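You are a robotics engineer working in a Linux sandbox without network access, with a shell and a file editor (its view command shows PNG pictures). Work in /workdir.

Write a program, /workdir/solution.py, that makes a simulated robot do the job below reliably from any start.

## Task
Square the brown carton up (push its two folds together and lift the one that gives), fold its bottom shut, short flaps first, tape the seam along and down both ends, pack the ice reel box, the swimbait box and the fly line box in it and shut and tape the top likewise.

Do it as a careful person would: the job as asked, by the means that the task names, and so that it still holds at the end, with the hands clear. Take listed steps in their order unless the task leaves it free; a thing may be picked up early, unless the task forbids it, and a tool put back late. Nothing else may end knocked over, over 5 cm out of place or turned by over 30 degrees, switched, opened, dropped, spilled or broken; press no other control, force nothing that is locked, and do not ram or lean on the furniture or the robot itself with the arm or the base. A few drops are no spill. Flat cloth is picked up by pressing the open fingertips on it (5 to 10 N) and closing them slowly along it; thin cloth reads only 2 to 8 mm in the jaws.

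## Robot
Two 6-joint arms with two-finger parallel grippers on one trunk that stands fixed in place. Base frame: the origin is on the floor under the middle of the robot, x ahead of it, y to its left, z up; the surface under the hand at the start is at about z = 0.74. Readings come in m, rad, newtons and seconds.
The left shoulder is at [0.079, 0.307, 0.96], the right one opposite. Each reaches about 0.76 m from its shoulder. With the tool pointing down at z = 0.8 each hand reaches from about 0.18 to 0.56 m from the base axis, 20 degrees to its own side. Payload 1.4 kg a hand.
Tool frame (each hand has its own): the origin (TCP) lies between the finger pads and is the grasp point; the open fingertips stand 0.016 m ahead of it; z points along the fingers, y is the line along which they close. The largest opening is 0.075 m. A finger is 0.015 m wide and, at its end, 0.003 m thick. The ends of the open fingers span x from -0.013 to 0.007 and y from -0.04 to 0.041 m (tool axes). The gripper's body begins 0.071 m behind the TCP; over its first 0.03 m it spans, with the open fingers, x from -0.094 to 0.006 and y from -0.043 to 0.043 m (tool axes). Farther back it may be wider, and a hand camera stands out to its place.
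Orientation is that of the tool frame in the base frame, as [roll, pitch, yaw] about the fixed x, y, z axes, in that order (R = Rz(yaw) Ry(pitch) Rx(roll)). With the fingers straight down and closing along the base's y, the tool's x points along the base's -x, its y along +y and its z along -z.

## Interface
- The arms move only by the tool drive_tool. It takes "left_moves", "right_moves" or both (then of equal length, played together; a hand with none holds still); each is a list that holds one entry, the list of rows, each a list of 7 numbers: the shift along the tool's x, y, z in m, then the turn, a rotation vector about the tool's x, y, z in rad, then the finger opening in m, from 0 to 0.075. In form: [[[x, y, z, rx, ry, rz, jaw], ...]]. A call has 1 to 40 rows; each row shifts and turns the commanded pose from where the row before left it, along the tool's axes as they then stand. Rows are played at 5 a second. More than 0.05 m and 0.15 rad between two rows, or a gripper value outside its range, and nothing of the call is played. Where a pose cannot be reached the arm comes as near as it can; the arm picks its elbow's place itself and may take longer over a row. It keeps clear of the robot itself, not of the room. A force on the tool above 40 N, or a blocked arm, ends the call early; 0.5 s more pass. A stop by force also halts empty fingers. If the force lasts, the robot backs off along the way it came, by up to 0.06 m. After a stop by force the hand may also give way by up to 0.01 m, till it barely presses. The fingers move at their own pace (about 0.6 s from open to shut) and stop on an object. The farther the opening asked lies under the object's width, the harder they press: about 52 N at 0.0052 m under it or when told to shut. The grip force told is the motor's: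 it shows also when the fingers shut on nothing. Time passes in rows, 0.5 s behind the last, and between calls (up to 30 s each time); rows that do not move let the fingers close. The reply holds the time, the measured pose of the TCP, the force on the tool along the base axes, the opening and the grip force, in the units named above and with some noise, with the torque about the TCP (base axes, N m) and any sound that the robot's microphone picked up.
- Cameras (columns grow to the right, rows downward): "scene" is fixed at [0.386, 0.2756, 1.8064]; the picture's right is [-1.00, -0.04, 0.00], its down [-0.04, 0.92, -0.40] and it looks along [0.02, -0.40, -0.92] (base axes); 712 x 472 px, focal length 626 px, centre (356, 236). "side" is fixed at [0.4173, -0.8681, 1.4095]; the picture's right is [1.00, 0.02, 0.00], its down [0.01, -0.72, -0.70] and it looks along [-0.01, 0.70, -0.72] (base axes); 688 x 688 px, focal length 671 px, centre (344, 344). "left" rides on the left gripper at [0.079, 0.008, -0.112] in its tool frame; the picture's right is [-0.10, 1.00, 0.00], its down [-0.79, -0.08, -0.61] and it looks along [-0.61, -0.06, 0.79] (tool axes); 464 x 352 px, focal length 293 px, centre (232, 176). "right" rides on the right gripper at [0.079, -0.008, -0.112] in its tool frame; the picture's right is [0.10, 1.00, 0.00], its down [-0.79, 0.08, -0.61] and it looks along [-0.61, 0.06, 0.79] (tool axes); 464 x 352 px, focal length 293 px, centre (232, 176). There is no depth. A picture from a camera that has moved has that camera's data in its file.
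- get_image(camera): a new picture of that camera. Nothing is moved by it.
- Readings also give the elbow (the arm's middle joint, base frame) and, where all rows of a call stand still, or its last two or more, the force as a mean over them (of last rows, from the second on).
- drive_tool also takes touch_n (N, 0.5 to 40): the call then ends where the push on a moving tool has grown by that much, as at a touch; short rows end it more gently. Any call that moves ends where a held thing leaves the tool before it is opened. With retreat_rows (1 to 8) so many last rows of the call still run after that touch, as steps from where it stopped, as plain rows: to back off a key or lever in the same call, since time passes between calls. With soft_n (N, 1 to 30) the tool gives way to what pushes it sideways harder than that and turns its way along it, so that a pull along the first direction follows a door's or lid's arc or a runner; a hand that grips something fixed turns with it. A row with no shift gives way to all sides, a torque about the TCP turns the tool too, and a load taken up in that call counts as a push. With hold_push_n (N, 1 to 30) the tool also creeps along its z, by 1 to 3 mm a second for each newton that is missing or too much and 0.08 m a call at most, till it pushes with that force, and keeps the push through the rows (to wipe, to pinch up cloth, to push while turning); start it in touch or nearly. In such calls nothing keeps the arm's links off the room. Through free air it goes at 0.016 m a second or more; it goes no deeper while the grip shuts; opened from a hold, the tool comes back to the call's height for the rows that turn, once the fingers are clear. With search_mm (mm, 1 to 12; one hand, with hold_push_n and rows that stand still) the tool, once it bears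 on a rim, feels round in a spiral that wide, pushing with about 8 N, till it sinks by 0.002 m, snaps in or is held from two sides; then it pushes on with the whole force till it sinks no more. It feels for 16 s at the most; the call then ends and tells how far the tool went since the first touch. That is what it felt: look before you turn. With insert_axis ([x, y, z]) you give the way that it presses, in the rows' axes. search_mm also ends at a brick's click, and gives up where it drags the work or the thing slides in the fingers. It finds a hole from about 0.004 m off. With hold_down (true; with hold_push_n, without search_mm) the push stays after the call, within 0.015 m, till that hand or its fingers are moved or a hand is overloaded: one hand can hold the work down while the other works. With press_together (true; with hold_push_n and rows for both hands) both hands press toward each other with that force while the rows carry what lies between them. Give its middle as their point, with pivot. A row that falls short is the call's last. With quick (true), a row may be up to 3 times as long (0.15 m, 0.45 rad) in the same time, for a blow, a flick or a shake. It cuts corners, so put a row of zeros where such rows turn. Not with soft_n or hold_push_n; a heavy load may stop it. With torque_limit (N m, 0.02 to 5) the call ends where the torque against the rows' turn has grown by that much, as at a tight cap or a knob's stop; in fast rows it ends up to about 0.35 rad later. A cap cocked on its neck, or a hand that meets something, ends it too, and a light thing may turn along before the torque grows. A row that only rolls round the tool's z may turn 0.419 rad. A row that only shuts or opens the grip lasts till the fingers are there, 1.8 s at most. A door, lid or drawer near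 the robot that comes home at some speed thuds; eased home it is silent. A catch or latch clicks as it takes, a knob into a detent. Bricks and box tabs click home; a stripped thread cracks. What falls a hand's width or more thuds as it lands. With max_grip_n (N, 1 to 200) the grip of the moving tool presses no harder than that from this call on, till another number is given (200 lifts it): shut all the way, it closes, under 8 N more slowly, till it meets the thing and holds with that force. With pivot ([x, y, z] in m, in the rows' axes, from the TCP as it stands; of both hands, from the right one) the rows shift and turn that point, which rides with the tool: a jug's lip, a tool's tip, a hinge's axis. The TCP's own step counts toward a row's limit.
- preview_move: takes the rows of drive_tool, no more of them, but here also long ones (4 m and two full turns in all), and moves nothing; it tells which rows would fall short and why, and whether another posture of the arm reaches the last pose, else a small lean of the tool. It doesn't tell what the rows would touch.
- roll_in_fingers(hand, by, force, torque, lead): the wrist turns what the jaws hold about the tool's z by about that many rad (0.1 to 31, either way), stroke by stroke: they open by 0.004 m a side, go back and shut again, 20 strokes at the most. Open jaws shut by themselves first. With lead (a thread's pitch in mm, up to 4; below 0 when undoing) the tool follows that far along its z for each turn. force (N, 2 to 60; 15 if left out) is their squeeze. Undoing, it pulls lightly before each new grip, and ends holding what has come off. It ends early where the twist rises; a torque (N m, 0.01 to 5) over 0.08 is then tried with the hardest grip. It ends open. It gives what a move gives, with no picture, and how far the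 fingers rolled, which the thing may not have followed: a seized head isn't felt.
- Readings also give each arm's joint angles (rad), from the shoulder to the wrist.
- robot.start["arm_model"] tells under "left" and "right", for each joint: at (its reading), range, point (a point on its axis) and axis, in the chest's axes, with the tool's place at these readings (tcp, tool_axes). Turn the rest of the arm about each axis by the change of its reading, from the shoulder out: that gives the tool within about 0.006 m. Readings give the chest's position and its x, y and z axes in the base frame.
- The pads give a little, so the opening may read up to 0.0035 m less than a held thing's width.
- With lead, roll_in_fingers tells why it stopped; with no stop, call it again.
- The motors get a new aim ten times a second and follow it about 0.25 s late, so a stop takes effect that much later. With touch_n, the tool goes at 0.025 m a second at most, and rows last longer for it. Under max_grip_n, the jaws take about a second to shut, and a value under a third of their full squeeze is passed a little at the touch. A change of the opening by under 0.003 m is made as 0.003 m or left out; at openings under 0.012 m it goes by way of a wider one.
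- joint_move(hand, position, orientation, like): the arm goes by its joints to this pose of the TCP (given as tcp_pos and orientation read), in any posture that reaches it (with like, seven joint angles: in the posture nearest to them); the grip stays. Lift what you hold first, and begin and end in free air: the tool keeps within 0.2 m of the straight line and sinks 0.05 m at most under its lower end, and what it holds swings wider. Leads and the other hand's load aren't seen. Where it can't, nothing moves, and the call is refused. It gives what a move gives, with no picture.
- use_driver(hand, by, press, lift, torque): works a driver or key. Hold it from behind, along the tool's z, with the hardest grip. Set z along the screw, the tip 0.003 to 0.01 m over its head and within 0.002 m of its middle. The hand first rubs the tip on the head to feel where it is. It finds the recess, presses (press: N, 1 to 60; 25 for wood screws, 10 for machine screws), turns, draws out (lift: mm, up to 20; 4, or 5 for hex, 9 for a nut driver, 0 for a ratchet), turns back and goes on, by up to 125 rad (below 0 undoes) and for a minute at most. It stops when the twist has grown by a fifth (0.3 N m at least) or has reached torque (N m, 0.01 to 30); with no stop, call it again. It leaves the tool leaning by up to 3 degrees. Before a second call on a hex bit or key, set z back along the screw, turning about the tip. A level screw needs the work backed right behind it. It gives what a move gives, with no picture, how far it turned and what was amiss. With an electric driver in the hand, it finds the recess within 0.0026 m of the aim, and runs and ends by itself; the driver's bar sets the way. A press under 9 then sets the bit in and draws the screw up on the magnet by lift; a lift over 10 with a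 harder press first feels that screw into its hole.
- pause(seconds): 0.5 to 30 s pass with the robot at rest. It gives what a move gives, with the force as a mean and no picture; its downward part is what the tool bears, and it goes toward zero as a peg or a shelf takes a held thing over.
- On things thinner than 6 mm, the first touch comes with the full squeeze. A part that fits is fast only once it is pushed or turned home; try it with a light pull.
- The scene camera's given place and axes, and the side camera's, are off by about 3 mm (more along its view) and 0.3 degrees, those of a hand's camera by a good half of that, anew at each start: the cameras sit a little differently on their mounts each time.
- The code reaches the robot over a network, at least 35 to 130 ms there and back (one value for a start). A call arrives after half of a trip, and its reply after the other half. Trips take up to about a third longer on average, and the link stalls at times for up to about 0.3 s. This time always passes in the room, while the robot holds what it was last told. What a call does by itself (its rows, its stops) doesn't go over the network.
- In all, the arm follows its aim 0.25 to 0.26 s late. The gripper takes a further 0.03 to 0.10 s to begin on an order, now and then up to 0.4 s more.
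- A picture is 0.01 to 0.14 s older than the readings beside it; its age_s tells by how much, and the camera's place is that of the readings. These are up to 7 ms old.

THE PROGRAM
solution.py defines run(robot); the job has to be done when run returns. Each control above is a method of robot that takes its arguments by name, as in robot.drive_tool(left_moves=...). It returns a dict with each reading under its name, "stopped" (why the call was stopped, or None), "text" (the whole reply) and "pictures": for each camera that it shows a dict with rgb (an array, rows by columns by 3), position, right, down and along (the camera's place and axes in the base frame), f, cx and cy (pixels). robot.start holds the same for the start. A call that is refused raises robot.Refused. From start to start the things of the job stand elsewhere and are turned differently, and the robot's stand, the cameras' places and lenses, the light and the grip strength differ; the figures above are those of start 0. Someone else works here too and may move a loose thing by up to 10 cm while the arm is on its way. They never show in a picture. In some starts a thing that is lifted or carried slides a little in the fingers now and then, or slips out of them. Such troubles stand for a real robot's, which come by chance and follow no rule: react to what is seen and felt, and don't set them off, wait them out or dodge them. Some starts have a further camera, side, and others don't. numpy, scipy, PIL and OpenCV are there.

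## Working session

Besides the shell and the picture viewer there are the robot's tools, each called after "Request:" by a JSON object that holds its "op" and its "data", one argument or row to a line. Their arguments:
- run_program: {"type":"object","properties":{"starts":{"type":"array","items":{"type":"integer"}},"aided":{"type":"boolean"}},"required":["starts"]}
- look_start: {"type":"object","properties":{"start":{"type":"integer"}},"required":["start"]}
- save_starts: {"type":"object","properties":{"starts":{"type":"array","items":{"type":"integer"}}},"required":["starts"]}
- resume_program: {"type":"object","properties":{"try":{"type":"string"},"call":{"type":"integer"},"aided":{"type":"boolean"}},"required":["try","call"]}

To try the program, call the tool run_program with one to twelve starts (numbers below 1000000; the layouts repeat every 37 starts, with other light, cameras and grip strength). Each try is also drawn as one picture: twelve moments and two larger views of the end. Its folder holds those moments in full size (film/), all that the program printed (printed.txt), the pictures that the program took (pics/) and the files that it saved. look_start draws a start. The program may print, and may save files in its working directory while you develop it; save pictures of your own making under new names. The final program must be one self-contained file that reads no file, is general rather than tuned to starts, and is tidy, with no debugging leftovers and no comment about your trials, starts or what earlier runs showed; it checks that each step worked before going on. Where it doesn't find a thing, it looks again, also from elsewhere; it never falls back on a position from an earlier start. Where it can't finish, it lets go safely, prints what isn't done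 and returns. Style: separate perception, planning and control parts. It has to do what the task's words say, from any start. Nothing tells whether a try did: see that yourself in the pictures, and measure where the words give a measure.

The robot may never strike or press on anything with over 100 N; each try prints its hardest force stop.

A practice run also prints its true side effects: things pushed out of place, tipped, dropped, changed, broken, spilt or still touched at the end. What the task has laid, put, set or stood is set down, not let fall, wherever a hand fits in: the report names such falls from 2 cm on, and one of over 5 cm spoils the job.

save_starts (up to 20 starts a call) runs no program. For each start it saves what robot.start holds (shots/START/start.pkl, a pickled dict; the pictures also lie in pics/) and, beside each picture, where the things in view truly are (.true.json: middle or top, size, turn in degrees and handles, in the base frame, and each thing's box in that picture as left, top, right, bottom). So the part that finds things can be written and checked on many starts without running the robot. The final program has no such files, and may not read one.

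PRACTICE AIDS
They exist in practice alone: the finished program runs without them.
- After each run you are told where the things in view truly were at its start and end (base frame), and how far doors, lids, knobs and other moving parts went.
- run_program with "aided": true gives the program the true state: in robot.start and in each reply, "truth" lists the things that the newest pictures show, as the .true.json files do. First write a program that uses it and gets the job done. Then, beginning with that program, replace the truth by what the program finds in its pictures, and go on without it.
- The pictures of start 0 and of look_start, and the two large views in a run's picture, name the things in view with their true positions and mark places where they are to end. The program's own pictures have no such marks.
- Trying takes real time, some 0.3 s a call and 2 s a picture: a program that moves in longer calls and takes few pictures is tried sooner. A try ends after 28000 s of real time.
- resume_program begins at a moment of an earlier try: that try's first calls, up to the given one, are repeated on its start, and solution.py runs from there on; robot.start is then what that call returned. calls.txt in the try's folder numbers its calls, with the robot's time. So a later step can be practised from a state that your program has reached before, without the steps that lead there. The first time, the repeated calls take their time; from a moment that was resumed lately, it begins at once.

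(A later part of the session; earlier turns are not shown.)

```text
truly, at the start (base frame, m): brown carton middle [0.41, -0.089, 0.742], turned -74.0 degrees; ice reel box middle [0.363, 0.174, 0.76], turned 144.0 degrees; brown carton inside top [0.368, -0.101, 0.818], turned -74.0 degrees; swimbait box middle [0.467, 0.174, 0.755], turned -87.0 degrees; fly line box middle [0.579, 0.172, 0.757], turned -174.0 degrees; brown carton left bottom flap middle [0.319, -0.078, 0.748], turned to 0.0 degrees (shut 90.0, open 0.0); brown carton front bottom flap middle [0.325, -0.113, 0.742], turned to 0.0 degrees (shut 90.0, open 0.0); brown carton left wall middle [0.401, -0.055, 0.748], turned to 2.0 degrees (shut 90.0, open 0.0); brown carton back bottom flap middle [0.366, -0.257, 0.751], turned to 0.0 degrees (shut 90.0, open 0.0); brown carton back wall middle [0.452, -0.233, 0.751], turned to 178.0 degrees (shut 90.0, open 0.0); brown carton right bottom flap middle [0.38, -0.29, 0.744], turned to -0.0 degrees (shut 90.0, open 0.0); brown carton left top flap middle [0.482, -0.032, 0.748], turned to 0.0 degrees (shut 90.0, open 0.0); brown carton front top flap middle [0.496, -0.064, 0.742], turned to 0.0 degrees (shut 90.0, open 0.0); brown carton right wall middle [0.461, -0.267, 0.744], turned to 2.0 degrees (shut 90.0, open 0.0); brown carton back top flap middle [0.537, -0.208, 0.751], turned to 0.0 degrees (shut 90.0, open 0.0); brown carton right top flap middle [0.543, -0.243, 0.744], turned to -0.0 degrees (shut 90.0, open 0.0)
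truly, at the end (base frame, m): brown carton middle [0.464, -0.121, 0.792], turned -40.0 degrees; brown carton back top flap middle [0.395, -0.214, 0.843], turned to 90.3 degrees (shut 90.0, open 0.0); brown carton back wall middle [0.371, -0.244, 0.792], turned to 92.6 degrees (shut 90.0, open 0.0); brown carton right top flap middle [0.473, -0.231, 0.839], turned to 90.1 degrees (shut 90.0, open 0.0); red tape gun middle [0.462, -0.498, 0.769], turned 11.0 degrees; brown carton left top flap middle [0.362, -0.134, 0.839], turned to 90.0 degrees (shut 90.0, open 0.0); brown carton front top flap middle [0.44, -0.151, 0.843], turned to 90.3 degrees (shut 90.0, open 0.0); brown carton right wall middle [0.503, -0.254, 0.792], turned to 87.4 degrees (shut 90.0, open 0.0)
truly, parts that move: brown carton left bottom flap turns from 90 (shut) to 0 (open) degrees: 0 at the start, -5.3 to 147.1 on the way, 89.7 at the end; brown carton front bottom flap turns from 90 (shut) to 0 (open) degrees: 0 at the start, 0 to 90.3 on the way, 90 at the end; brown carton left wall turns from 90 (shut) to 0 (open) degrees: 2 at the start, 2 to 135 on the way, 87.4 at the end; brown carton back bottom flap turns from 90 (shut) to 0 (open) degrees: 0 at the start, 0 to 90.3 on the way, 90 at the end; brown carton back wall turns from 90 (shut) to 0 (open) degrees: 178 at the start, 45 to 178 on the way, 92.6 at the end; brown carton right bottom flap turns from 90 (shut) to 0 (open) degrees: -0 at the start, -0.8 to 147.8 on the way, 89.7 at the end; brown carton left top flap turns from 90 (shut) to 0 (open) degrees: 0 at the start, 0 to 146.6 on the way, 90 at the end; brown carton front top flap turns from 90 (shut) to 0 (open) degrees: 0 at the start, 0 to 90.3 on the way, 90.3 at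 the end
The carton is packed and taped shut.

start 219: the program ran to its end; ended at 662 s after 395 calls; force stops 0; side effects: none; picture: runs/101_start219/film.png
truly, at the start (base frame, m): brown carton middle [0.462, -0.18, 0.742], turned -80.0 degrees; ice reel box middle [0.438, 0.042, 0.76], turned -73.0 degrees; brown carton inside top [0.418, -0.188, 0.818], turned -80.0 degrees; swimbait box middle [0.539, 0.193, 0.755], turned 119.0 degrees; fly line box middle [0.695, 0.133, 0.757], turned 84.0 degrees; brown carton left bottom flap middle [0.372, -0.161, 0.748], turned to 0.0 degrees (shut 90.0, open 0.0); brown carton front bottom flap middle [0.375, -0.196, 0.742], turned to 0.0 degrees (shut 90.0, open 0.0); brown carton left wall middle [0.456, -0.145, 0.748], turned to 2.0 degrees (shut 90.0, open 0.0); brown carton back bottom flap middle [0.402, -0.343, 0.751], turned to 0.0 degrees (shut 90.0, open 0.0); brown carton right bottom flap middle [0.412, -0.377, 0.744], turned to -0.0 degrees (shut 90.0, open 0.0); brown carton back wall middle [0.489, -0.327, 0.751], turned to 178.0 degrees (shut 90.0, open 0.0); brown carton left top flap middle [0.539, -0.13, 0.748], turned to 0.0 degrees (shut 90.0, open 0.0); brown carton right wall middle [0.495, -0.362, 0.744], turned to 2.0 degrees (shut 90.0, open 0.0); brown carton front top flap middle [0.549, -0.164, 0.742], turned to 0.0 degrees (shut 90.0, open 0.0); brown carton back top flap middle [0.576, -0.311, 0.751], turned to 0.0 degrees (shut 90.0, open 0.0); brown carton right top flap middle [0.579, -0.347, 0.744], turned to -0.0 degrees (shut 90.0, open 0.0)
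truly, at the end (base frame, m): brown carton middle [0.465, -0.133, 0.866], turned 142.0 degrees; ice reel box middle [0.443, 0.349, 0.76], turned -14.0 degrees; brown carton inside top [0.418, -0.194, 0.911], turned 142.0 degrees; swimbait box middle [0.441, 0.225, 0.755], turned 149.0 degrees; fly line box middle [0.695, 0.133, 0.757], turned 84.0 degrees; brown carton back bottom flap middle [0.389, -0.22, 0.917], turned to 90.3 degrees (shut 90.0, open 0.0); brown carton back wall middle [0.365, -0.25, 0.866], turned to 92.6 degrees (shut 90.0, open 0.0); brown carton left bottom flap middle [0.474, -0.236, 0.913], turned to 90.0 degrees (shut 90.0, open 0.0); brown carton right bottom flap middle [0.356, -0.148, 0.913], turned to 90.0 degrees (shut 90.0, open 0.0); brown carton front bottom flap middle [0.441, -0.163, 0.917], turned to 90.3 degrees (shut 90.0, open 0.0); brown carton left wall middle [0.503, -0.261, 0.866], turned to 87.4 degrees (shut 90.0, open 0.0); brown carton back top flap middle [0.365, -0.25, 0.778], turned to 0.6 degrees (shut 90.0, open 0.0); brown carton right wall middle [0.327, -0.123, 0.866], turned to 87.4 degrees (shut 90.0, open 0.0)
truly, parts that move: brown carton left bottom flap turns from 90 (shut) to 0 (open) degrees: 0 at the start, -5.3 to 145.4 on the way, 90 at the end; brown carton front bottom flap turns from 90 (shut) to 0 (open) degrees: 0 at the start, 0 to 90.3 on the way, 90.3 at the end; brown carton left wall turns from 90 (shut) to 0 (open) degrees: 2 at the start, 2 to 135 on the way, 87.4 at the end; brown carton back bottom flap turns from 90 (shut) to 0 (open) degrees: 0 at the start, 0 to 90.3 on the way, 90.3 at the end; brown carton right bottom flap turns from 90 (shut) to 0 (open) degrees: -0 at the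 start, -0.8 to 147 on the way, 90 at the end; brown carton back wall turns from 90 (shut) to 0 (open) degrees: 178 at the start, 45 to 178 on the way, 92.6 at the end; brown carton left top flap turns from 90 (shut) to 0 (open) degrees: 0 at the start, 0 to 0 on the way, 0 at the end; brown carton right wall turns from 90 (shut) to 0 (open) degrees: 2 at the start, 2 to 135 on the way, 87.4 at the end
Giving up: operands could not be broadcast together with remapped shapes [original->remapped]: (4,3,3)->(4,newaxis,newaxis) (3,3,4)->(3,newaxis,newaxis)  and requested shape (3,4). Not done: turning the carton over, packing the ice reel box, packing the fly line box, packing the swimbait box, folding the top's short flaps, folding the top's long flaps, taping the top, putting the tape gun back.

start 220: the program ran to its end; ended at 1238 s after 707 calls; force stops 0; side effects: none; picture: runs/101_start220/film.png
truly, at the start (base frame, m): brown carton middle [0.528, -0.221, 0.742], turned -106.0 degrees; ice reel box middle [0.439, -0.015, 0.76], turned -160.0 degrees; brown carton inside top [0.485, -0.208, 0.818], turned -106.0 degrees; swimbait box middle [0.505, 0.137, 0.755], turned -147.0 degrees; fly line box middle [0.573, 0.009, 0.757], turned 54.0 degrees; brown carton front bottom flap middle [0.443, -0.196, 0.742], turned to 0.0 degrees (shut 90.0, open 0.0); brown carton left bottom flap middle [0.456, -0.163, 0.748], turned to 0.0 degrees (shut 90.0, open 0.0); brown carton back bottom flap middle [0.401, -0.34, 0.751], turned to 0.0 degrees (shut 90.0, open 0.0); brown carton right bottom flap middle [0.395, -0.375, 0.744], turned to -0.0 degrees (shut 90.0, open 0.0); brown carton left wall middle [0.538, -0.187, 0.748], turned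 to 2.0 degrees (shut 90.0, open 0.0); brown carton back wall middle [0.486, -0.365, 0.751], turned to 178.0 degrees (shut 90.0, open 0.0); brown carton right wall middle [0.476, -0.399, 0.744], turned to 2.0 degrees (shut 90.0, open 0.0); brown carton left top flap middle [0.62, -0.211, 0.748], turned to 0.0 degrees (shut 90.0, open 0.0); brown carton front top flap middle [0.613, -0.246, 0.742], turned to 0.0 degrees (shut 90.0, open 0.0); brown carton back top flap middle [0.571, -0.39, 0.751], turned to 0.0 degrees (shut 90.0, open 0.0); brown carton right top flap middle [0.558, -0.422, 0.744], turned to -0.0 degrees (shut 90.0, open 0.0)
truly, at the end (base frame, m): brown carton middle [0.471, -0.131, 0.792], turned -39.0 degrees; brown carton back top flap middle [0.404, -0.224, 0.843], turned to 90.3 degrees (shut 90.0, open 0.0); brown carton back wall middle [0.38, -0.254, 0.792], turned to 92.6 degrees (shut 90.0, open 0.0); brown carton right top flap middle [0.482, -0.24, 0.839], turned to 90.1 degrees (shut 90.0, open 0.0); brown carton left top flap middle [0.369, -0.145, 0.839], turned to 90.0 degrees (shut 90.0, open 0.0); brown carton front top flap middle [0.447, -0.16, 0.843], turned to 90.3 degrees (shut 90.0, open 0.0); red tape gun middle [0.463, -0.597, 0.769], turned 10.0 degrees; brown carton right wall middle [0.513, -0.263, 0.792], turned to 87.4 degrees (shut 90.0, open 0.0)
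truly, parts that move: brown carton front bottom flap turns from 90 (shut) to 0 (open) degrees: 0 at the start, 0 to 90.3 on the way, 90 at the end; brown carton left bottom flap turns from 90 (shut) to 0 (open) degrees: 0 at the start, -5.2 to 147.9 on the way, 89.7 at the end; brown carton back bottom flap turns from 90 (shut) to 0 (open) degrees: 0 at the start, 0 to 90.4 on the way, 90 at the end; brown carton right bottom flap turns from 90 (shut) to 0 (open) degrees: -0 at the start, -0.5 to 146.2 on the way, 89.7 at the end; brown carton left wall turns from 90 (shut) to 0 (open) degrees: 2 at the start, 2 to 135 on the way, 87.4 at the end; brown carton back wall turns from 90 (shut) to 0 (open) degrees: 178 at the start, 45 to 178 on the way, 92.6 at the end; brown carton right wall turns from 90 (shut) to 0 (open) degrees: 2 at the start, 2 to 135 on the way, 87.4 at the end; brown carton left top flap turns from 90 (shut) to 0 (open) degrees: 0 at the start, 0 to 144.3 on the way, 90 at the end
trying again: the fly line box is not where it was
The carton is packed and taped shut.

start 221: the program ran to its end; ended at 1266 s after 733 calls; force stops 0; side effects: none; picture: runs/101_start221/film.png
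truly, at the start (base frame, m): brown carton middle [0.43, -0.064, 0.742], turned -75.0 degrees; ice reel box middle [0.418, 0.186, 0.76], turned -138.0 degrees; brown carton inside top [0.387, -0.076, 0.818], turned -75.0 degrees; swimbait box middle [0.613, 0.108, 0.755], turned 31.0 degrees; fly line box middle [0.633, 0.247, 0.757], turned 118.0 degrees; brown carton front bottom flap middle [0.344, -0.087, 0.742], turned to 0.0 degrees (shut 90.0, open 0.0); brown carton left bottom flap middle [0.339, -0.052, 0.748], turned to 0.0 degrees (shut 90.0, open 0.0); brown carton back bottom flap middle [0.382, -0.232, 0.751], turned to 0.0 degrees (shut 90.0, open 0.0); brown carton left wall middle [0.421, -0.03, 0.748], turned to 2.0 degrees (shut 90.0, open 0.0); brown carton right bottom flap middle [0.395, -0.265, 0.744], turned to -0.0 degrees (shut 90.0, open 0.0); brown carton back wall middle [0.468, -0.209, 0.751], turned to 178.0 degrees (shut 90.0, open 0.0); brown carton right wall middle [0.477, -0.244, 0.744], turned to 2.0 degrees (shut 90.0, open 0.0); brown carton left top flap middle [0.504, -0.009, 0.748], turned to 0.0 degrees (shut 90.0, open 0.0); brown carton front top flap middle [0.516, -0.042, 0.742], turned to 0.0 degrees (shut 90.0, open 0.0); brown carton back top flap middle [0.554, -0.187, 0.751], turned to 0.0 degrees (shut 90.0, open 0.0); brown carton right top flap middle [0.559, -0.222, 0.744], turned to -0.0 degrees (shut 90.0, open 0.0)
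truly, at the end (base frame, m): brown carton middle [0.466, -0.124, 0.792], turned -40.0 degrees; brown carton back wall middle [0.373, -0.246, 0.792], turned to 92.6 degrees (shut 90.0, open 0.0); brown carton back top flap middle [0.397, -0.216, 0.843], turned to 90.3 degrees (shut 90.0, open 0.0); red tape gun middle [0.51, -0.448, 0.769], turned 10.0 degrees
truly, parts that move: brown carton front bottom flap turns from 90 (shut) to 0 (open) degrees: 0 at the start, 0 to 90.3 on the way, 90 at the end; brown carton left bottom flap turns from 90 (shut) to 0 (open) degrees: 0 at the start, -5.3 to 147.5 on the way, 89.7 at the end; brown carton back bottom flap turns from 90 (shut) to 0 (open) degrees: 0 at the start, 0 to 90.3 on the way, 90 at the end; brown carton left wall turns from 90 (shut) to 0 (open) degrees: 2 at the start, 2 to 135 on the way, 87.4 at the end; brown carton right bottom flap turns from 90 (shut) to 0 (open) degrees: -0 at the start, -0.6 to 147 on the way, 89.7 at the end; brown carton back wall turns from 90 (shut) to 0 (open) degrees: 178 at the start, 45 to 178 on the way, 92.6 at the end; brown carton right wall turns from 90 (shut) to 0 (open) degrees: 2 at the start, 2 to 135 on the way, 87.4 at the end; brown carton left top flap turns from 90 (shut) to 0 (open) degrees: 0 at the start, 0 to 147.9 on the way, 90.3 at the end
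The carton is packed and taped shut.

start 222: the program ran to its end; ended at 1290 s after 727 calls; force stops 0; side effects: none; picture: runs/101_start222/film.png
truly, at the start (base frame, m): ice reel box middle [0.646, 0.127, 0.76], turned -164.0 degrees; brown carton inside top [0.376, -0.236, 0.818], turned -97.0 degrees; swimbait box middle [0.503, 0.061, 0.755], turned -95.0 degrees; fly line box middle [0.344, -0.005, 0.757], turned 53.0 degrees; brown carton front bottom flap middle [0.332, -0.231, 0.742], turned to 0.0 degrees (shut 90.0, open 0.0); brown carton left bottom flap middle [0.34, -0.196, 0.748], turned to 0.0 degrees (shut 90.0, open 0.0); brown carton back bottom flap middle [0.315, -0.38, 0.751], turned to 0.0 degrees (shut 90.0, open 0.0); brown carton left wall middle [0.425, -0.206, 0.748], turned to 2.0 degrees (shut 90.0, open 0.0); brown carton right bottom flap middle [0.314, -0.415, 0.744], turned to -0.0 degrees (shut 90.0, open 0.0); brown carton back wall middle [0.403, -0.39, 0.751], turned to 178.0 degrees (shut 90.0, open 0.0); brown carton right wall middle [0.399, -0.425, 0.744], turned to 2.0 degrees (shut 90.0, open 0.0); brown carton left top flap middle [0.509, -0.216, 0.748], turned to 0.0 degrees (shut 90.0, open 0.0); brown carton front top flap middle [0.509, -0.252, 0.742], turned to 0.0 degrees (shut 90.0, open 0.0); brown carton back top flap middle [0.491, -0.401, 0.751], turned to 0.0 degrees (shut 90.0, open 0.0); brown carton right top flap middle [0.483, -0.435, 0.744], turned to -0.0 degrees (shut 90.0, open 0.0); red tape gun middle [0.464, -0.596, 0.769], turned 10.0 degrees
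truly, at the end (base frame, m): brown carton middle [0.473, -0.124, 0.792], turned -41.0 degrees; brown carton back top flap middle [0.402, -0.215, 0.843], turned to 90.3 degrees (shut 90.0, open 0.0); brown carton right top flap middle [0.479, -0.234, 0.839], turned to 90.1 degrees (shut 90.0, open 0.0); brown carton back wall middle [0.377, -0.244, 0.792], turned to 92.6 degrees (shut 90.0, open 0.0); brown carton left top flap middle [0.371, -0.134, 0.839], turned to 90.0 degrees (shut 90.0, open 0.0); brown carton front top flap middle [0.448, -0.153, 0.843], turned to 90.3 degrees (shut 90.0, open 0.0); brown carton right wall middle [0.509, -0.258, 0.792], turned to 87.4 degrees (shut 90.0, open 0.0); brown carton left wall middle [0.341, -0.11, 0.792], turned to 87.4 degrees (shut 90.0, open 0.0)
truly, parts that move: brown carton front bottom flap turns from 90 (shut) to 0 (open) degrees: 0 at the start, -0.1 to 90.3 on the way, 90 at the end; brown carton left bottom flap turns from 90 (shut) to 0 (open) degrees: 0 at the start, -5.2 to 146.5 on the way, 89.7 at the end; brown carton back bottom flap turns from 90 (shut) to 0 (open) degrees: 0 at the start, 0 to 90.3 on the way, 90 at the end; brown carton left wall turns from 90 (shut) to 0 (open) degrees: 2 at the start, 2 to 135 on the way, 87.4 at the end; brown carton right bottom flap turns from 90 (shut) to 0 (open) degrees: -0 at the start, -1.4 to 148.2 on the way, 89.7 at the end; brown carton back wall turns from 90 (shut) to 0 (open) degrees: 178 at the start, 45 to 178 on the way, 92.6 at the end; brown carton right wall turns from 90 (shut) to 0 (open) degrees: 2 at the start, 2 to 135 on the way, 87.4 at the end; brown carton left top flap turns from 90 (shut) to 0 (open) degrees: 0 at the start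, -0.8 to 144.8 on the way, 90 at the end
The carton is packed and taped shut.

start 223: the program ran to its end; ended at 1252 s after 721 calls; force stops 0; side effects: none; picture: runs/101_start223/film.png
truly, at the start (base frame, m): brown carton middle [0.393, -0.163, 0.742], turned -74.0 degrees; ice reel box middle [0.383, 0.038, 0.76], turned 133.0 degrees; brown carton inside top [0.35, -0.175, 0.818], turned -74.0 degrees; swimbait box middle [0.361, 0.17, 0.755], turned 70.0 degrees; fly line box middle [0.556, 0.131, 0.757], turned 63.0 degrees; brown carton front bottom flap middle [0.308, -0.187, 0.742], turned to 0.0 degrees (shut 90.0, open 0.0); brown carton left bottom flap middle [0.302, -0.152, 0.748], turned to 0.0 degrees (shut 90.0, open 0.0); brown carton back bottom flap middle [0.349, -0.331, 0.751], turned to 0.0 degrees (shut 90.0, open 0.0); brown carton left wall middle [0.383, -0.129, 0.748], turned to 2.0 degrees (shut 90.0, open 0.0); brown carton back wall middle [0.434, -0.307, 0.751], turned to 178.0 degrees (shut 90.0, open 0.0); brown carton right bottom flap middle [0.362, -0.364, 0.744], turned to -0.0 degrees (shut 90.0, open 0.0); brown carton right wall middle [0.444, -0.341, 0.744], turned to 2.0 degrees (shut 90.0, open 0.0); brown carton front top flap middle [0.479, -0.138, 0.742], turned to 0.0 degrees (shut 90.0, open 0.0); brown carton left top flap middle [0.465, -0.106, 0.748], turned to 0.0 degrees (shut 90.0, open 0.0); brown carton back top flap middle [0.52, -0.282, 0.751], turned to 0.0 degrees (shut 90.0, open 0.0); brown carton right top flap middle [0.525, -0.317, 0.744], turned to -0.0 degrees (shut 90.0, open 0.0)
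truly, at the end (base frame, m): brown carton middle [0.464, -0.13, 0.792], turned -39.0 degrees; brown carton back top flap middle [0.397, -0.225, 0.843], turned to 90.3 degrees (shut 90.0, open 0.0); brown carton back wall middle [0.373, -0.254, 0.792], turned to 92.6 degrees (shut 90.0, open 0.0); brown carton right top flap middle [0.475, -0.239, 0.839], turned to 90.0 degrees (shut 90.0, open 0.0); red tape gun middle [0.469, -0.547, 0.769], turned 10.0 degrees; brown carton left top flap middle [0.362, -0.145, 0.839], turned to 90.0 degrees (shut 90.0, open 0.0); brown carton front top flap middle [0.44, -0.16, 0.843], turned to 90.3 degrees (shut 90.0, open 0.0); brown carton right wall middle [0.506, -0.262, 0.792], turned to 87.4 degrees (shut 90.0, open 0.0); brown carton back bottom flap middle [0.397, -0.225, 0.742], turned to 90.0 degrees (shut 90.0, open 0.0); brown carton left wall middle [0.331, -0.123, 0.792], turned to 87.4 degrees (shut 90.0, open 0.0)
truly, parts that move: brown carton front bottom flap turns from 90 (shut) to 0 (open) degrees: 0 at the start, 0 to 90.3 on the way, 90 at the end; brown carton left bottom flap turns from 90 (shut) to 0 (open) degrees: 0 at the start, -5.2 to 146.7 on the way, 89.7 at the end; brown carton back bottom flap turns from 90 (shut) to 0 (open) degrees: 0 at the start, 0 to 90.3 on the way, 90 at the end; brown carton left wall turns from 90 (shut) to 0 (open) degrees: 2 at the start, 2 to 135 on the way, 87.4 at the end; brown carton back wall turns from 90 (shut) to 0 (open) degrees: 178 at the start, 45 to 178 on the way, 92.6 at the end; brown carton right bottom flap turns from 90 (shut) to 0 (open) degrees: -0 at the start, -0.9 to 147.9 on the way, 89.7 at the end; brown carton right wall turns from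 90 (shut) to 0 (open) degrees: 2 at the start, 2 to 135 on the way, 87.4 at the end; brown carton front top flap turns from 90 (shut) to 0 (open) degrees: 0 at the start, 0 to 90.3 on the way, 90.3 at the end
trying again: the tape gun has slipped out of the fingers
The carton is packed and taped shut.
```

```bash
cd /workdir && ls src dev && wc -l src/* && cat dev/mk.sh dev/final.sh && tail -5 runs/101_start219/calls.txt && tail -5 runs/101_start214/calls.txt
```

```text
dev:
at.sh
body.py
cal.py
cal1.py
cal2.py
crop.py
dry.py
dry_extra.py
dryrun.py
ed.py
ends.py
fake.py
final.sh
find.py
fitarm.py
fits.py
flapreg.py
flaps.py
handview.py
items.py
lab.py
last.sh
lay.pkl
layouts.py
leaf.pkl
leaf.py
lint.py
log.sh
maps.py
mk.sh
mont.py
nose.py
old44_turned.py
pack.py
plan.py
rect.py
refit.py
roll.py
scenes.py
st1.py
st10.py
st11.py
st12.py
st13.py
st14.py
st15.py
st16.py
st17.py
st18.py
st19.py
st2.py
st20.py
st21.py
st22.py
st23.py
st24.py
st25.py
st26.py
st27.py
st28.py
st29.py
st3.py
st30.py
st4.py
st5.py
st6.py
st7.py
st8.py
st9.py
sum.py
sum2.py
t.py
table.pkl
tail.py
tapeview.py
tip.py
tip2.py
tip3.py
tip4.py
vis.py
wrap.py

src:
10_geometry.py
20_arm.py
22_shapes.py
25_clearance.py
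30_vision.py
32_finding.py
40_scene.py
42_plan_looks.py
43_plan_flat.py
44_plan_flaps.py
45_plan_carry.py
46_plan_items.py
47_plan_gun.py
48_plan_tape.py
49_plan_places.py
60_rig.py
62_lookout.py
70_job.py
   125 src/10_geometry.py
    91 src/20_arm.py
   214 src/22_shapes.py
   119 src/25_clearance.py
   206 src/30_vision.py
   352 src/32_finding.py
   161 src/40_scene.py
    80 src/42_plan_looks.py
   119 src/43_plan_flat.py
   189 src/44_plan_flaps.py
   114 src/45_plan_carry.py
   198 src/46_plan_items.py
    84 src/47_plan_gun.py
   132 src/48_plan_tape.py
   122 src/49_plan_places.py
   190 src/60_rig.py
   223 src/62_lookout.py
   521 src/70_job.py
  3240 total
#!/bin/bash
# mk.sh [KEY=value ...] : development build.  RESUME=runs/x/state_k.pkl STOP=n NO_SIDE=1 KEEP=1 EXTRA=file
cd /workdir; RESUME=; STOP=99; NO_SIDE=0; KEEP=0; EXTRA=; SPLIT=; for a in "$@"; do eval "$a"; done
{ cat src/*.py; echo "RESUME='/workdir/$RESUME';STOP_BEFORE=$STOP;NO_SIDE=$NO_SIDE;KEEP_VIEWS=$KEEP;SPLIT='$SPLIT'"; cat dev/wrap.py $EXTRA; } > solution.py; python3 -c "import ast;ast.parse(open('solution.py').read())"
#!/bin/bash
# the clean build
cd /workdir; python3 - <<'P'
import glob
s=''.join(open(f).read() for f in sorted(glob.glob('src/*.py'))).rstrip()+'\n'
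compile(s,'solution.py','exec'); open('solution.py','w').write(s)
P
391 653.7 s get_image
392 653.8 s get_image
393 654.9 s drive_tool
394 657.5 s drive_tool
395 661.5 s drive_tool
486 790.3 s drive_tool
487 793.9 s drive_tool
488 793.9 s get_image
489 797.5 s drive_tool
490 800.5 s drive_tool
```

```bash
cd /workdir && grep -n "einsum" src/*
```

```text
(no output)
```

```bash
cd /workdir && sed -n 1,270p src/70_job.py
```

```text
# ----------------------------------------------------------------------------------------------
# Control: the job, step by step
# ----------------------------------------------------------------------------------------------

class Job:
    def __init__(self, robot):
        self.scene = Scene()
        self.rig = Rig(robot, self.scene)
        self.lookout = Lookout(self.rig)
        self.squaring_place = self.squaring_worth = self.gun_home = self.taken_from = None
        self.gun_taken = self.taped = self.flap_doubted = False
        self.packed = {}

    def steps(self):
        return [("finding the things", self.survey),
                ("making room", self.make_room),
                ("laying the carton straight", self.lay_straight),
                ("squaring the carton up", self.square_up),
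                ("standing the carton bottom up", self.stand_up),
                ("folding the bottom's short flaps", self.shut_shorts),
                ("folding the bottom's long flaps", self.shut_longs),
                ("taping the bottom", self.seal),
                ("turning the carton over", self.turn_over),
                *[("packing the " + name, functools.partial(self.pack, name)) for name in PACKING],
                ("folding the top's short flaps", self.shut_shorts),
                ("folding the top's long flaps", self.shut_longs),
                ("taping the top", self.seal),
                ("putting the tape gun back", self.return_gun)]

    def achieve(self, done, act, attempts=4):
        """Act until a check is passed; after a mishap, back out and take stock before going on."""
        tried = 0
        while tried < attempts:
            try:
                if done():
                    return
                act()
                tried += 1
            except Mishap as mishap:
                print("trying again:", mishap)
                self.recover(closely=tried > 0 or not isinstance(mishap, Moved))
                tried += 0.5 if isinstance(mishap, Moved) else 1
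        if not done():
            raise Stuck("too many attempts have failed")

    def clear_hands(self):
        """Back out of the work, lay down what is held and draw the arms back."""
        rig = self.rig
        for attempt in range(4):
            with contextlib.suppress(Mishap):
                rig.withdraw()
                if attempt % 2:
                    rig.rest(*set(HANDS) - set(rig.held))
                for hand, (name, _) in list(rig.held.items()):
                    if name == GUN:
                        self.lay_gun(self.taken_from)
                    else:
                        self.set_down(hand, self.taken_from, leeway=0.01 + 0.01 * attempt)
                return rig.rest(*HANDS)
        if rig.held:
            raise Stuck("a hand cannot lay down what it holds")

    def let_go(self):
        """End with empty hands; what cannot be laid at its place is lowered onto whatever lies under it."""
        rig = self.rig
        with contextlib.suppress(Stuck):
            return self.clear_hands()
        for hand in list(rig.held):
            with contextlib.suppress(Mishap):
                tool = rig.at(hand)
                rig.follow({hand: [shifted(tool, (TABLE - tool[2, 3]) * Z)]}, 0.03, touch_n=10)
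            rig.release(hand)
            rig.set_fingers(hand, OPEN)
        with contextlib.suppress(Stuck):
            self.clear_hands()

    def recover(self, closely):
        self.clear_hands()
        views, fallen = self.lookout.views(), self.rig.fallen
        with contextlib.suppress(Mishap):
            self.lookout.relocate_carton(views, closely)
            views += self.lookout.look_over_boxes() if closely else []
            for name in [GUN, *ITEMS]:
                if name in fallen and name in ITEMS and self.lookout.sees_inside("left", name):
                    self.note_packed(name)
                elif name in fallen:
                    self.lookout.find_anew(name, views)
                elif name in self.scene.things:
                    self.lookout.locate(name, views)

    def approach(self, name, goals, opening=None):
        """Bring hands to poses near a thing and look again. Gives the small shift that the new look asks for."""
        before = self.scene.things[name].frame
        for hand, goal in goals.items():
            self.rig.travel(hand, goal, opening[hand] if isinstance(opening, dict) else opening)
        views = self.lookout.views(*goals)
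        now = self.lookout.locate(name, views).frame
        if name in ITEMS:
            self.lookout.check_boxes(views, but=name)
        distance, angle = gap(before, now)
        if distance > 0.015 or angle > 6 * DEG:
            raise Moved(f"the {name} is not where it was")
        return now @ inverse(before)

    def survey(self):
        self.lookout.survey()
        self.gun_home = self.scene.things[GUN].frame

    # Boxes

    def take(self, name, hand, grip):
        rig, box = self.rig, self.scene.things[name]
        tool = self.approach(name, {hand: shifted(box.frame @ grip, HOVER * Z)}, OPEN) @ box.frame @ grip
        rig.follow({hand: [shifted(tool, 0.03 * Z), tool]}, 0.08)
        rig.set_fingers(hand, 0, force=12, rows=6)
        if abs(rig.gap(hand) - width_in(box, grip) + 0.002) > 0.006:
            rig.set_fingers(hand, OPEN)
            raise Mishap(f"the grip has missed the {name}")
        self.taken_from = rig.hold(hand, name, grip, tool)
        rig.follow({hand: [shifted(tool, 0.025 * Z)]}, 0.08)

    def transfer(self, name, goals):
        try:
            hand, grip, goal = plan_transfer(self.scene, name, goals)
        except Mishap:
            return self.pull(name)
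        self.take(name, hand, grip)
        self.set_down(hand, goal)

    def set_down(self, hand, goal, leeway=0.008):
        rig, (name, grip) = self.rig, self.rig.held[hand]
        goal = free_spot(self.scene, name, hand, grip, goal)
        rig.travel(hand, shifted(goal @ grip, HOVER * Z))
        self.lookout.check_boxes(self.lookout.views(hand), but=name)
        rig.lower(hand, [shifted(goal @ grip, -0.001 * Z)], leeway)
        rig.release(hand)
        rig.set_fingers(hand, OPEN)
        self.scene.put(at(self.scene.things[name], goal))
        rig.follow({hand: [shifted(goal @ grip, HOVER * Z)]})
        self.lookout.locate(name, self.lookout.views(hand))

    def pull(self, name):
        stroke, way = plan_pull(self.scene, name)
        self.rig.play(stroke.moved(self.approach(name, {stroke.hand: stroke.tools[0]}, 0)), speed=0.05)
        thing = self.scene.things[name]
        self.scene.put(at(thing, shifted(thing.frame, way)))
        self.lookout.inspect(name, [stroke.hand])

    def make_room(self):
        self.squaring_place, self.squaring_worth = plan_squaring_place(self.scene.without(*ITEMS))
        self.clear_way(0.012)

    def clear_way(self, leeway=0.025):
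        """Set aside any box that lies where the carton is to go; someone may have moved one there."""
        views = self.lookout.views()
        for name in [GUN, *ITEMS]:
            self.lookout.locate(name, views)
        needed = needed_room(self.scene, self.squaring_place)
        self.park(lambda name: intrusion(self.scene.things[name], needed) < leeway)

    def park(self, lies_well):
        """Take the boxes that fail a test to where they are out of the way and in easy reach."""
        scene, needed = self.scene, needed_room(self.scene, self.squaring_place)
        for name in sorted(ITEMS, key=lambda name: -scene.things[name].frame[1, 3]):
            self.achieve(lambda: lies_well(name), lambda: self.transfer(name, parking_spots(scene, name, needed)))

    # The flat carton

    def lay_straight(self):
        def lies_straight():
            place, enough = self.scene.carton.place(), min(0.15, 0.7 * self.squaring_worth)
            distance, angle = gap(place, self.squaring_place)
            return (distance < 0.012 and angle < 3 * DEG or squaring_worths(self.scene, place[None])[0] > enough
                    and stand_up_worth(self.scene, place) > enough)

        self.achieve(lies_straight, lambda: self.slide(lying(self.squaring_place, FLAT)), attempts=7)

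    def slide(self, goal):
        strokes, reached = plan_slide(self.scene, goal)
        shift = self.approach(CARTON, {stroke.hand: stroke.tools[0] for stroke in strokes}, 0)
        self.rig.play(*[stroke.moved(shift) for stroke in strokes], speed=0.06)
        self.scene.put(at(self.scene.carton, shift @ reached))
        self.lookout.locate(CARTON, self.lookout.views(*HANDS))

    def square_up(self):
        self.clear_way()
        self.achieve(lambda: abs(self.scene.carton.lean) < 20 * DEG, self.square, attempts=5)

    def square(self):
        if self.scene.carton.is_flat():
            self.lay_straight()
        rig, carton = self.rig, self.scene.carton
        squaring = Squaring(carton.place(), carton.lean + SHUT)
        self.approach(CARTON, squaring.beside(0.035), {"left": 0, "right": OPEN})
        squaring.place = self.scene.carton.place()
        rig.follow({hand: [squaring.beside(0.015)[hand], tool] for hand, tool in squaring.beside(-0.006).items()}, 0.05)
        squaring.levels = {hand: np.clip(apply(rig.at(hand), point)[2] - TABLE, -0.006, 0.004)
                           for hand, point in (("left", TIP), ("right", PAD_EDGE))}
        rig.play(*squaring.lift(), speed=0.05)
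        rig.follow({"right": [squaring.steady()]}, 0.04)
        rig.follow({"left": [squaring.prop(0.014, 0.01), squaring.prop(0.13, 0.13)]})
        rig.follow({"right": squaring.overbend()}, 0.04)
        rig.pause(8)
        rig.follow({"right": squaring.release()}, 0.06)
        squared, *others = opening_stages(squaring.place)
        self.scene.put(squared)
        self.lookout.inspect(CARTON, HANDS, *others)

    # Moving the carton

    def stand_up(self):
        self.clear_way()
        self.achieve(lambda: self.scene.carton.stands(), lambda: self.tip(taping_places(self.scene)), attempts=6)

    def turn_over(self):
        self.clear_way()
        with contextlib.suppress(Stuck):
            self.park(functools.partial(is_handy, self.scene))
        self.scene.put(self.scene.carton.folded(range(4), SHUT).other_end())
        self.taped = False
        self.achieve(lambda: self.scene.carton.stands(), lambda: self.tip(packing_places(self.scene)), attempts=8)

    def tip(self, places):
        """Take the carton a quarter turn nearer to standing at one of these places, from where that can be done."""
        scene = self.scene
        if scene.carton.frame[2, 2] < -0.7:
            return self.squeeze_carry(*self.plan_at(rolling_places(scene), plan_lay_down, 0.025, 8 * DEG))
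        if planned_worth(plan_stand_up, scene, places) < 2 * LEAST:
            with contextlib.suppress(NoWay):
                if scene.carton.lower.min() > FOLDED:
                    self.bring_to(lying_places(scene), 0.01, 4 * DEG)
                else:
                    self.squeeze_carry(*plan_lay_down(scene)[1:])
        self.pinch_carry(*plan_stand_up(scene, places)[1:])

    def clasp(self, clasp, shift):
        self.rig.follow({clasp.hand: shift @ clasp.tools}, 0.06)
        self.rig.set_fingers(clasp.hand, clasp.shut, clasp.force, rows=5)
        if self.rig.gap(clasp.hand) < BOARD / 3:
            raise Mishap("the grip has missed the flap")

    def unclasp(self, clasp):
        self.rig.set_fingers(clasp.hand, min(max(clasp.opening, self.rig.gap(clasp.hand) + 0.02), OPEN), rows=3)

    def pinch_carry(self, hand, grip, hover, way):
        rig, carton = self.rig, self.scene.carton
        rig.make_way(hand, way @ grip)
        clasp = Clasp(hand, [carton.frame @ hover, carton.frame @ grip])
        self.clasp(clasp, self.approach(CARTON, {hand: clasp.tools[0]}, clasp.opening))
        rig.follow({hand: way[:-1] @ grip}, 0.08, 0.45)
        rig.follow({hand: way[-1:] @ grip}, 0.04)
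        self.unclasp(clasp)
        pinched = np.argmin([board.distance(apply(grip, TIP)) for board in carton.solids[1::3]])
        carried = at(carton, way[-1])
        self.scene.put(carried if carton.stands() else carried.squared(pinched))
        rig.follow({hand: [way[-1] @ hover]})
        self.lookout.inspect(CARTON, None, carried)

    def bring_to(self, places, distance=0.018, angle=6 * DEG):
        """Slide the standing carton to one of the first of these poses: by a free flap, or else by two walls."""
        scene, goals = self.scene, self.scene.carton.resting(places[:12])

        def is_there():
            scene.put(scene.carton.like(goals[0]))
            distances, angles = gap(scene.carton.frame, goals)
            return np.any((distances < distance) & (angles < angle))

        def slide():
            try:
                plan = plan_pinch(scene, goals)[1:]
```

```bash
cd /workdir && sed -n 270,521p src/70_job.py
```

```text
                plan = plan_pinch(scene, goals)[1:]
            except Mishap:
                return self.slide(goals[0])
            self.pinch_carry(*plan)

        with contextlib.suppress(Stuck):
            self.achieve(is_there, slide, attempts=3)

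    def plan_at(self, places, planner, *tolerances):
        """Plan work on the carton at the first of some places; if the arms are cramped there, at the best other."""
        self.bring_to(places, *tolerances)
        if planned_worth(planner, self.scene) < 2.5 * LEAST:
            self.bring_to(best_place(self.scene, places, planner)[None], 0.008, 3 * DEG)
        return planner(self.scene)[1:]

    def squeeze_carry(self, strokes, goal):
        shift = self.approach(CARTON, {stroke.hand: stroke.tools[0] for stroke in strokes}, OPEN)
        self.rig.play(*[stroke.moved(shift) for stroke in strokes], speed=0.05, spin=0.3)
        unmoved = self.scene.carton
        self.scene.put(at(unmoved, shift @ goal))
        self.lookout.inspect(CARTON, HANDS, unmoved)

    # Flaps

    def shut_shorts(self):
        self.achieve(lambda: not self.raised(SHORTS, CREASED), lambda: self.shut_short(self.raised(SHORTS, CREASED)[0]),
                     attempts=8)

    def shut_longs(self):
        self.achieve(lambda: not self.raised(LONGS, BENT), lambda: self.shut_long(self.raised(LONGS, BENT)[0]),
                     attempts=7)

    def raised(self, flaps, angle):
        """Those of the upper flaps that are folded by less than this angle."""
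        return [index for index in flaps if self.scene.carton.upper[index] < angle]

    def shut_short(self, index):
        def is_square():
            return abs(self.scene.carton.lean) < 4 * DEG + 0.2 * self.scene.carton.upper[:2].max()

        self.achieve(is_square, self.tuck)
        if self.raised([index], FOLDED):
            self.fold(index)
        if not self.raised([index], FOLDED):
            self.crease(index)

    def shut_long(self, index):
        """A long flap that does not go down has jammed on the short ones, which are then creased once more."""
        self.fold(index)
        if len(self.raised(LONGS, BENT)) == 2:
            for short in SHORTS:
                self.shut_short(short)

    def tuck(self):
        rig, (clasps, ways) = self.rig, self.plan_at(taping_places(self.scene), plan_tuck)
        shift = self.approach(CARTON, {clasp.hand: clasp.tools[0] for clasp in clasps}, PINCH_OPENING)
        for clasp in clasps:
            self.clasp(clasp, shift)
        rig.follow({hand: shift @ way[:-3] for hand, way in ways.items()}, 0.04, 0.3)
        rig.pause(4)
        rig.follow({hand: shift @ way[-3:-1] for hand, way in ways.items()}, 0.04, 0.3)
        for clasp in clasps:
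            self.unclasp(clasp)
        rig.follow({hand: shift @ way[-1:] for hand, way in ways.items()}, 0.06)
        self.scene.put(self.scene.carton.changed(lean=0.3 * self.scene.carton.lean))
        self.lookout.inspect_flaps(clasps[0].hand, [0], SPRINGS_TO * TUCK)

    def fold(self, index):
        strokes, comes, leaves = self.plan_at(taping_places(self.scene), functools.partial(plan_fold, index=index))
        shift, back = self.approach(CARTON, comes, 0), int(SPRINGS_TO * len(strokes[0].tools))
        self.rig.play(*[stroke.moved(shift) for stroke in strokes], speed=0.04, spin=0.4)
        self.rig.pause(4)
        self.rig.follow({stroke.hand: shift @ [*stroke.tools[:back - 1:-1], leaves[stroke.hand]]
                         for stroke in strokes}, 0.06)
        self.lookout.inspect_flaps(strokes[0].hand, [index], SPRINGS_TO * BENDS[index])

    def crease(self, index):
        """Folded card springs back, so a short flap is pinched far down against its wall for a while."""
        clasp, = self.plan_at(taping_places(self.scene), functools.partial(plan_straddle, index=index))
        shift = self.approach(CARTON, {clasp.hand: clasp.tools[0]}, clasp.opening)
        self.clasp(clasp, shift)
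        self.rig.pause(9)
        self.unclasp(clasp)
        self.rig.follow({clasp.hand: shift @ clasp.tools[::-1]}, 0.08)
        self.lookout.inspect_flaps(clasp.hand, [index], SHUT)

    # The tape gun

    def take_gun(self, grip):
        rig, gun = self.rig, self.scene.things[GUN]
        hover = gun.frame @ backed_off(grip)
        shift = self.approach(GUN, {"right": hover}, GUN_OPENING)
        tool = shift @ gun.frame @ grip
        rig.follow({"right": [between(shift @ hover, tool, 0.5), tool]}, 0.08, still=1)
        rig.set_fingers("right", 0, rows=5)
        if abs(rig.gap("right") - width_in(gun, grip)) > 0.004:
            rig.set_fingers("right", GUN_OPENING)
            raise Mishap("the grip has missed the " + GUN)
        self.taken_from = rig.hold("right", GUN, grip, tool)
        if not self.gun_taken:
            self.gun_home, self.gun_taken = self.taken_from, True
        rig.follow({"right": [tool, shifted(tool, 0.03 * Z)]}, 0.06)

    def lay_gun(self, goal):
        rig, (_, grip) = self.rig, self.rig.held["right"]
        tool = goal @ grip
        rig.travel("right", shifted(tool, 0.03 * Z))
        rig.follow({"right": [tool]}, 0.04)
        rig.release("right")
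        rig.follow({"right": [tool]}, 0.04)
        rig.set_fingers("right", OPEN if quarters_over(goal) else GUN_OPENING)
        self.scene.put(at(self.scene.things[GUN], goal))
        rig.follow({"right": [goal @ backed_off(grip)]})
        look = self.lookout.locate if goal[2, 2] > 0.99 else self.lookout.find_anew
        look(GUN, self.lookout.views("right"))

    def shift_gun(self, goals):
        """Lay the gun down at one of these poses; one that has fallen is first drawn into reach and righted."""
        if quarters_over(self.scene.things[GUN].frame):
            goals = righting_poses(self.scene)
        try:
            grip, goal = plan_gun_shift(self.scene, goals)
        except NoWay:
            return self.pull(GUN)
        self.take_gun(grip)
        self.lay_gun(goal)

    def fetch_gun(self, grip):
        """The grip for taping is mostly out of reach, so the gun is first laid down turned."""
        scene = self.scene
        self.achieve(lambda: gun_worth(scene, scene.things[GUN].frame, grip)[0] > 2 * LEAST,
                     lambda: self.shift_gun(gun_stands(scene, self.gun_home, grip)), attempts=7)
        self.take_gun(grip)

    def return_gun(self):
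        def is_home():
            distance, angle = gap(self.scene.things[GUN].frame, self.gun_home)
            return distance < 0.03 and angle < 18 * DEG and GUN not in self.rig.fallen

        near_home = around(self.gun_home, 0.016, 12 * DEG)
        self.achieve(is_home, lambda: self.shift_gun(gun_spots(self.scene, near_home, 0.003)[::5]), attempts=7)
        self.rig.rest(*HANDS)

    # Taping

    def seal(self):
        self.achieve(lambda: self.taped and self.lookout.inspect_tape(), self.tape, attempts=9)

    def tape(self):
        self.shut_longs()
        rig, (taping,) = self.rig, self.plan_at(taping_places(self.scene), plan_taping)
        self.fetch_gun(taping.grip)
        rig.travel("right", shifted(taping.stroke("start").tools[0], 0.04 * Z))
        taping = Taping(self.scene, [self.lookout.inspect_load("right", from_aside=True)])
        rig.follow({"right": taping.stroke("start").tools[:1]}, 0.06)
        self.begin_strip(taping)
        self.end_strip(taping)
        self.taped = True
        self.lay_gun(self.taken_from)

    def roll_on(self, *strokes, **manner):
        """Lay tape, which must be heard to come off the roll before it is heard to part. Gives how often it rips."""
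        self.rig.heard.clear()
        self.rig.play(*strokes, **manner)
        sounds = [sound for sound in self.rig.heard if sound in ("rip", "snap")]
        if sounds[:1] != ["rip"]:
            raise Mishap("the tape has parted" if sounds else "the tape has not taken hold")
        return sounds.count("rip")

    def begin_strip(self, taping):
        """The left hand shuts the long flaps and holds them till the tape is up one end and over the corner.

        A flap that looks raised twice in a row is left to the closer inspection that follows the taping.
        """
        rig = self.rig
        self.approach(CARTON, {"left": taping.pressed(0, [OVER_FLAPS], [0]).tools[0]}, OPEN)
        closing = (OPEN, 0.04, 0), (0.06, 0.028, 5), (0.04, 0.013, 10), (HOLD_OPENING, 0, HOLD_PUSHES[0])
        for opening, height, push in closing:
            rig.openings["left"] = opening
            rig.play(taping.pressed(0, [height], [push]), speed=0.04, still=1)
        if taping.left_over_top(0, rig.at("left")) > 0.01:
            raise Mishap("the long flaps do not shut")
        self.flap_doubted = not self.lookout.sees_shut(self.lookout.views("left")) and not self.flap_doubted
        if self.flap_doubted:
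            raise Mishap("a long flap has slipped past the fingers")
        self.scene.put(self.scene.carton.folded(range(4), SHUT))
        leaving = taping.pressed(0, [0, OVER_FLAPS], [0, 0])
        self.roll_on(taping.stroke("start"), speed=0.035, still=2)
        self.lookout.glance(CARTON, self.lookout.views("left"))
        self.roll_on(taping.stroke("corner"), speed=0.035)
        rig.play(leaving, speed=0.08)
        self.lookout.glance(CARTON, self.lookout.views("left"))
        rig.rest("left")

    def end_strip(self, taping):
        rig = self.rig
        self.roll_on(taping.stroke("seam"), speed=0.04)
        rig.travel("left", taping.pressed(1, [OVER_TOP], [0]).tools[0], HOLD_OPENING)
        self.lookout.glance(CARTON, self.lookout.views("left"))
        rig.play(taping.pressed(1, [0, 0], [0, HOLD_PUSHES[1]]), speed=0.05)
        if self.roll_on(*taping.backed("end"), speed=0.03) < 2:
            rig.play(*taping.backed("again"), speed=0.03)
        rig.play(*taping.backed("cut"), speed=0.03, spin=0.25)
        rig.play(taping.pressed(1, [0, OVER_TOP], [0, 0]), speed=0.08)
        rig.rest("left")

    # Packing

    def pack(self, name):
        self.achieve(lambda: name in self.packed, lambda: self.put_in(name), attempts=6)

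    def put_in(self, name):
        rig, scene = self.rig, self.scene
        level = FLOOR + (max(self.packed.values()) if len(self.packed) == 2 else 0)
        planner = functools.partial(plan_packing, name=name, level=level)
        try:
            hand, grip, way = self.plan_at(packing_places(scene), planner, 0.025, 10 * DEG)
        except NoWay:
            return self.transfer(name, packing_stands(scene, name, level))
        self.take(name, hand, grip)
        self.approach(CARTON, {hand: way[0] @ grip})
        grip = self.lookout.inspect_load(hand)
        tools = plan_packing(scene, name, level, (hand, grip))[3] @ grip
        rig.travel(hand, tools[0])
        try:
            rig.follow({hand: tools[1:3]}, 0.06)
            rig.lower(hand, tools[3:])
            rig.release(hand)
            rig.set_fingers(hand, rig.gap(hand) + 0.008)
        finally:
            rig.follow({hand: [tool for tool in tools[::-1] if tool[2, 3] > rig.at(hand)[2, 3]] or tools[:1]}, 0.08)
        if not self.lookout.sees_inside(hand, name):
            rig.fallen.add(name)
            raise Mishap(f"the {name} is not in the carton")
        self.note_packed(name)

    def note_packed(self, name):
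        box = self.scene.things.pop(name)
        self.rig.fallen.discard(name)
        self.packed[name] = 2 * box.solids[0].half[np.abs(box.frame[2, :3]).argmax()]


def run(robot):
    job = Job(robot)
    steps = job.steps()
    for index, (_, step) in enumerate(steps):
        try:
            step()
        except Exception as trouble:
            print(f"Giving up: {trouble}. Not done:", ", ".join(name for name, _ in steps[index:]) + ".")
            return job.let_go()
    print("The carton is packed and taped shut.")
```

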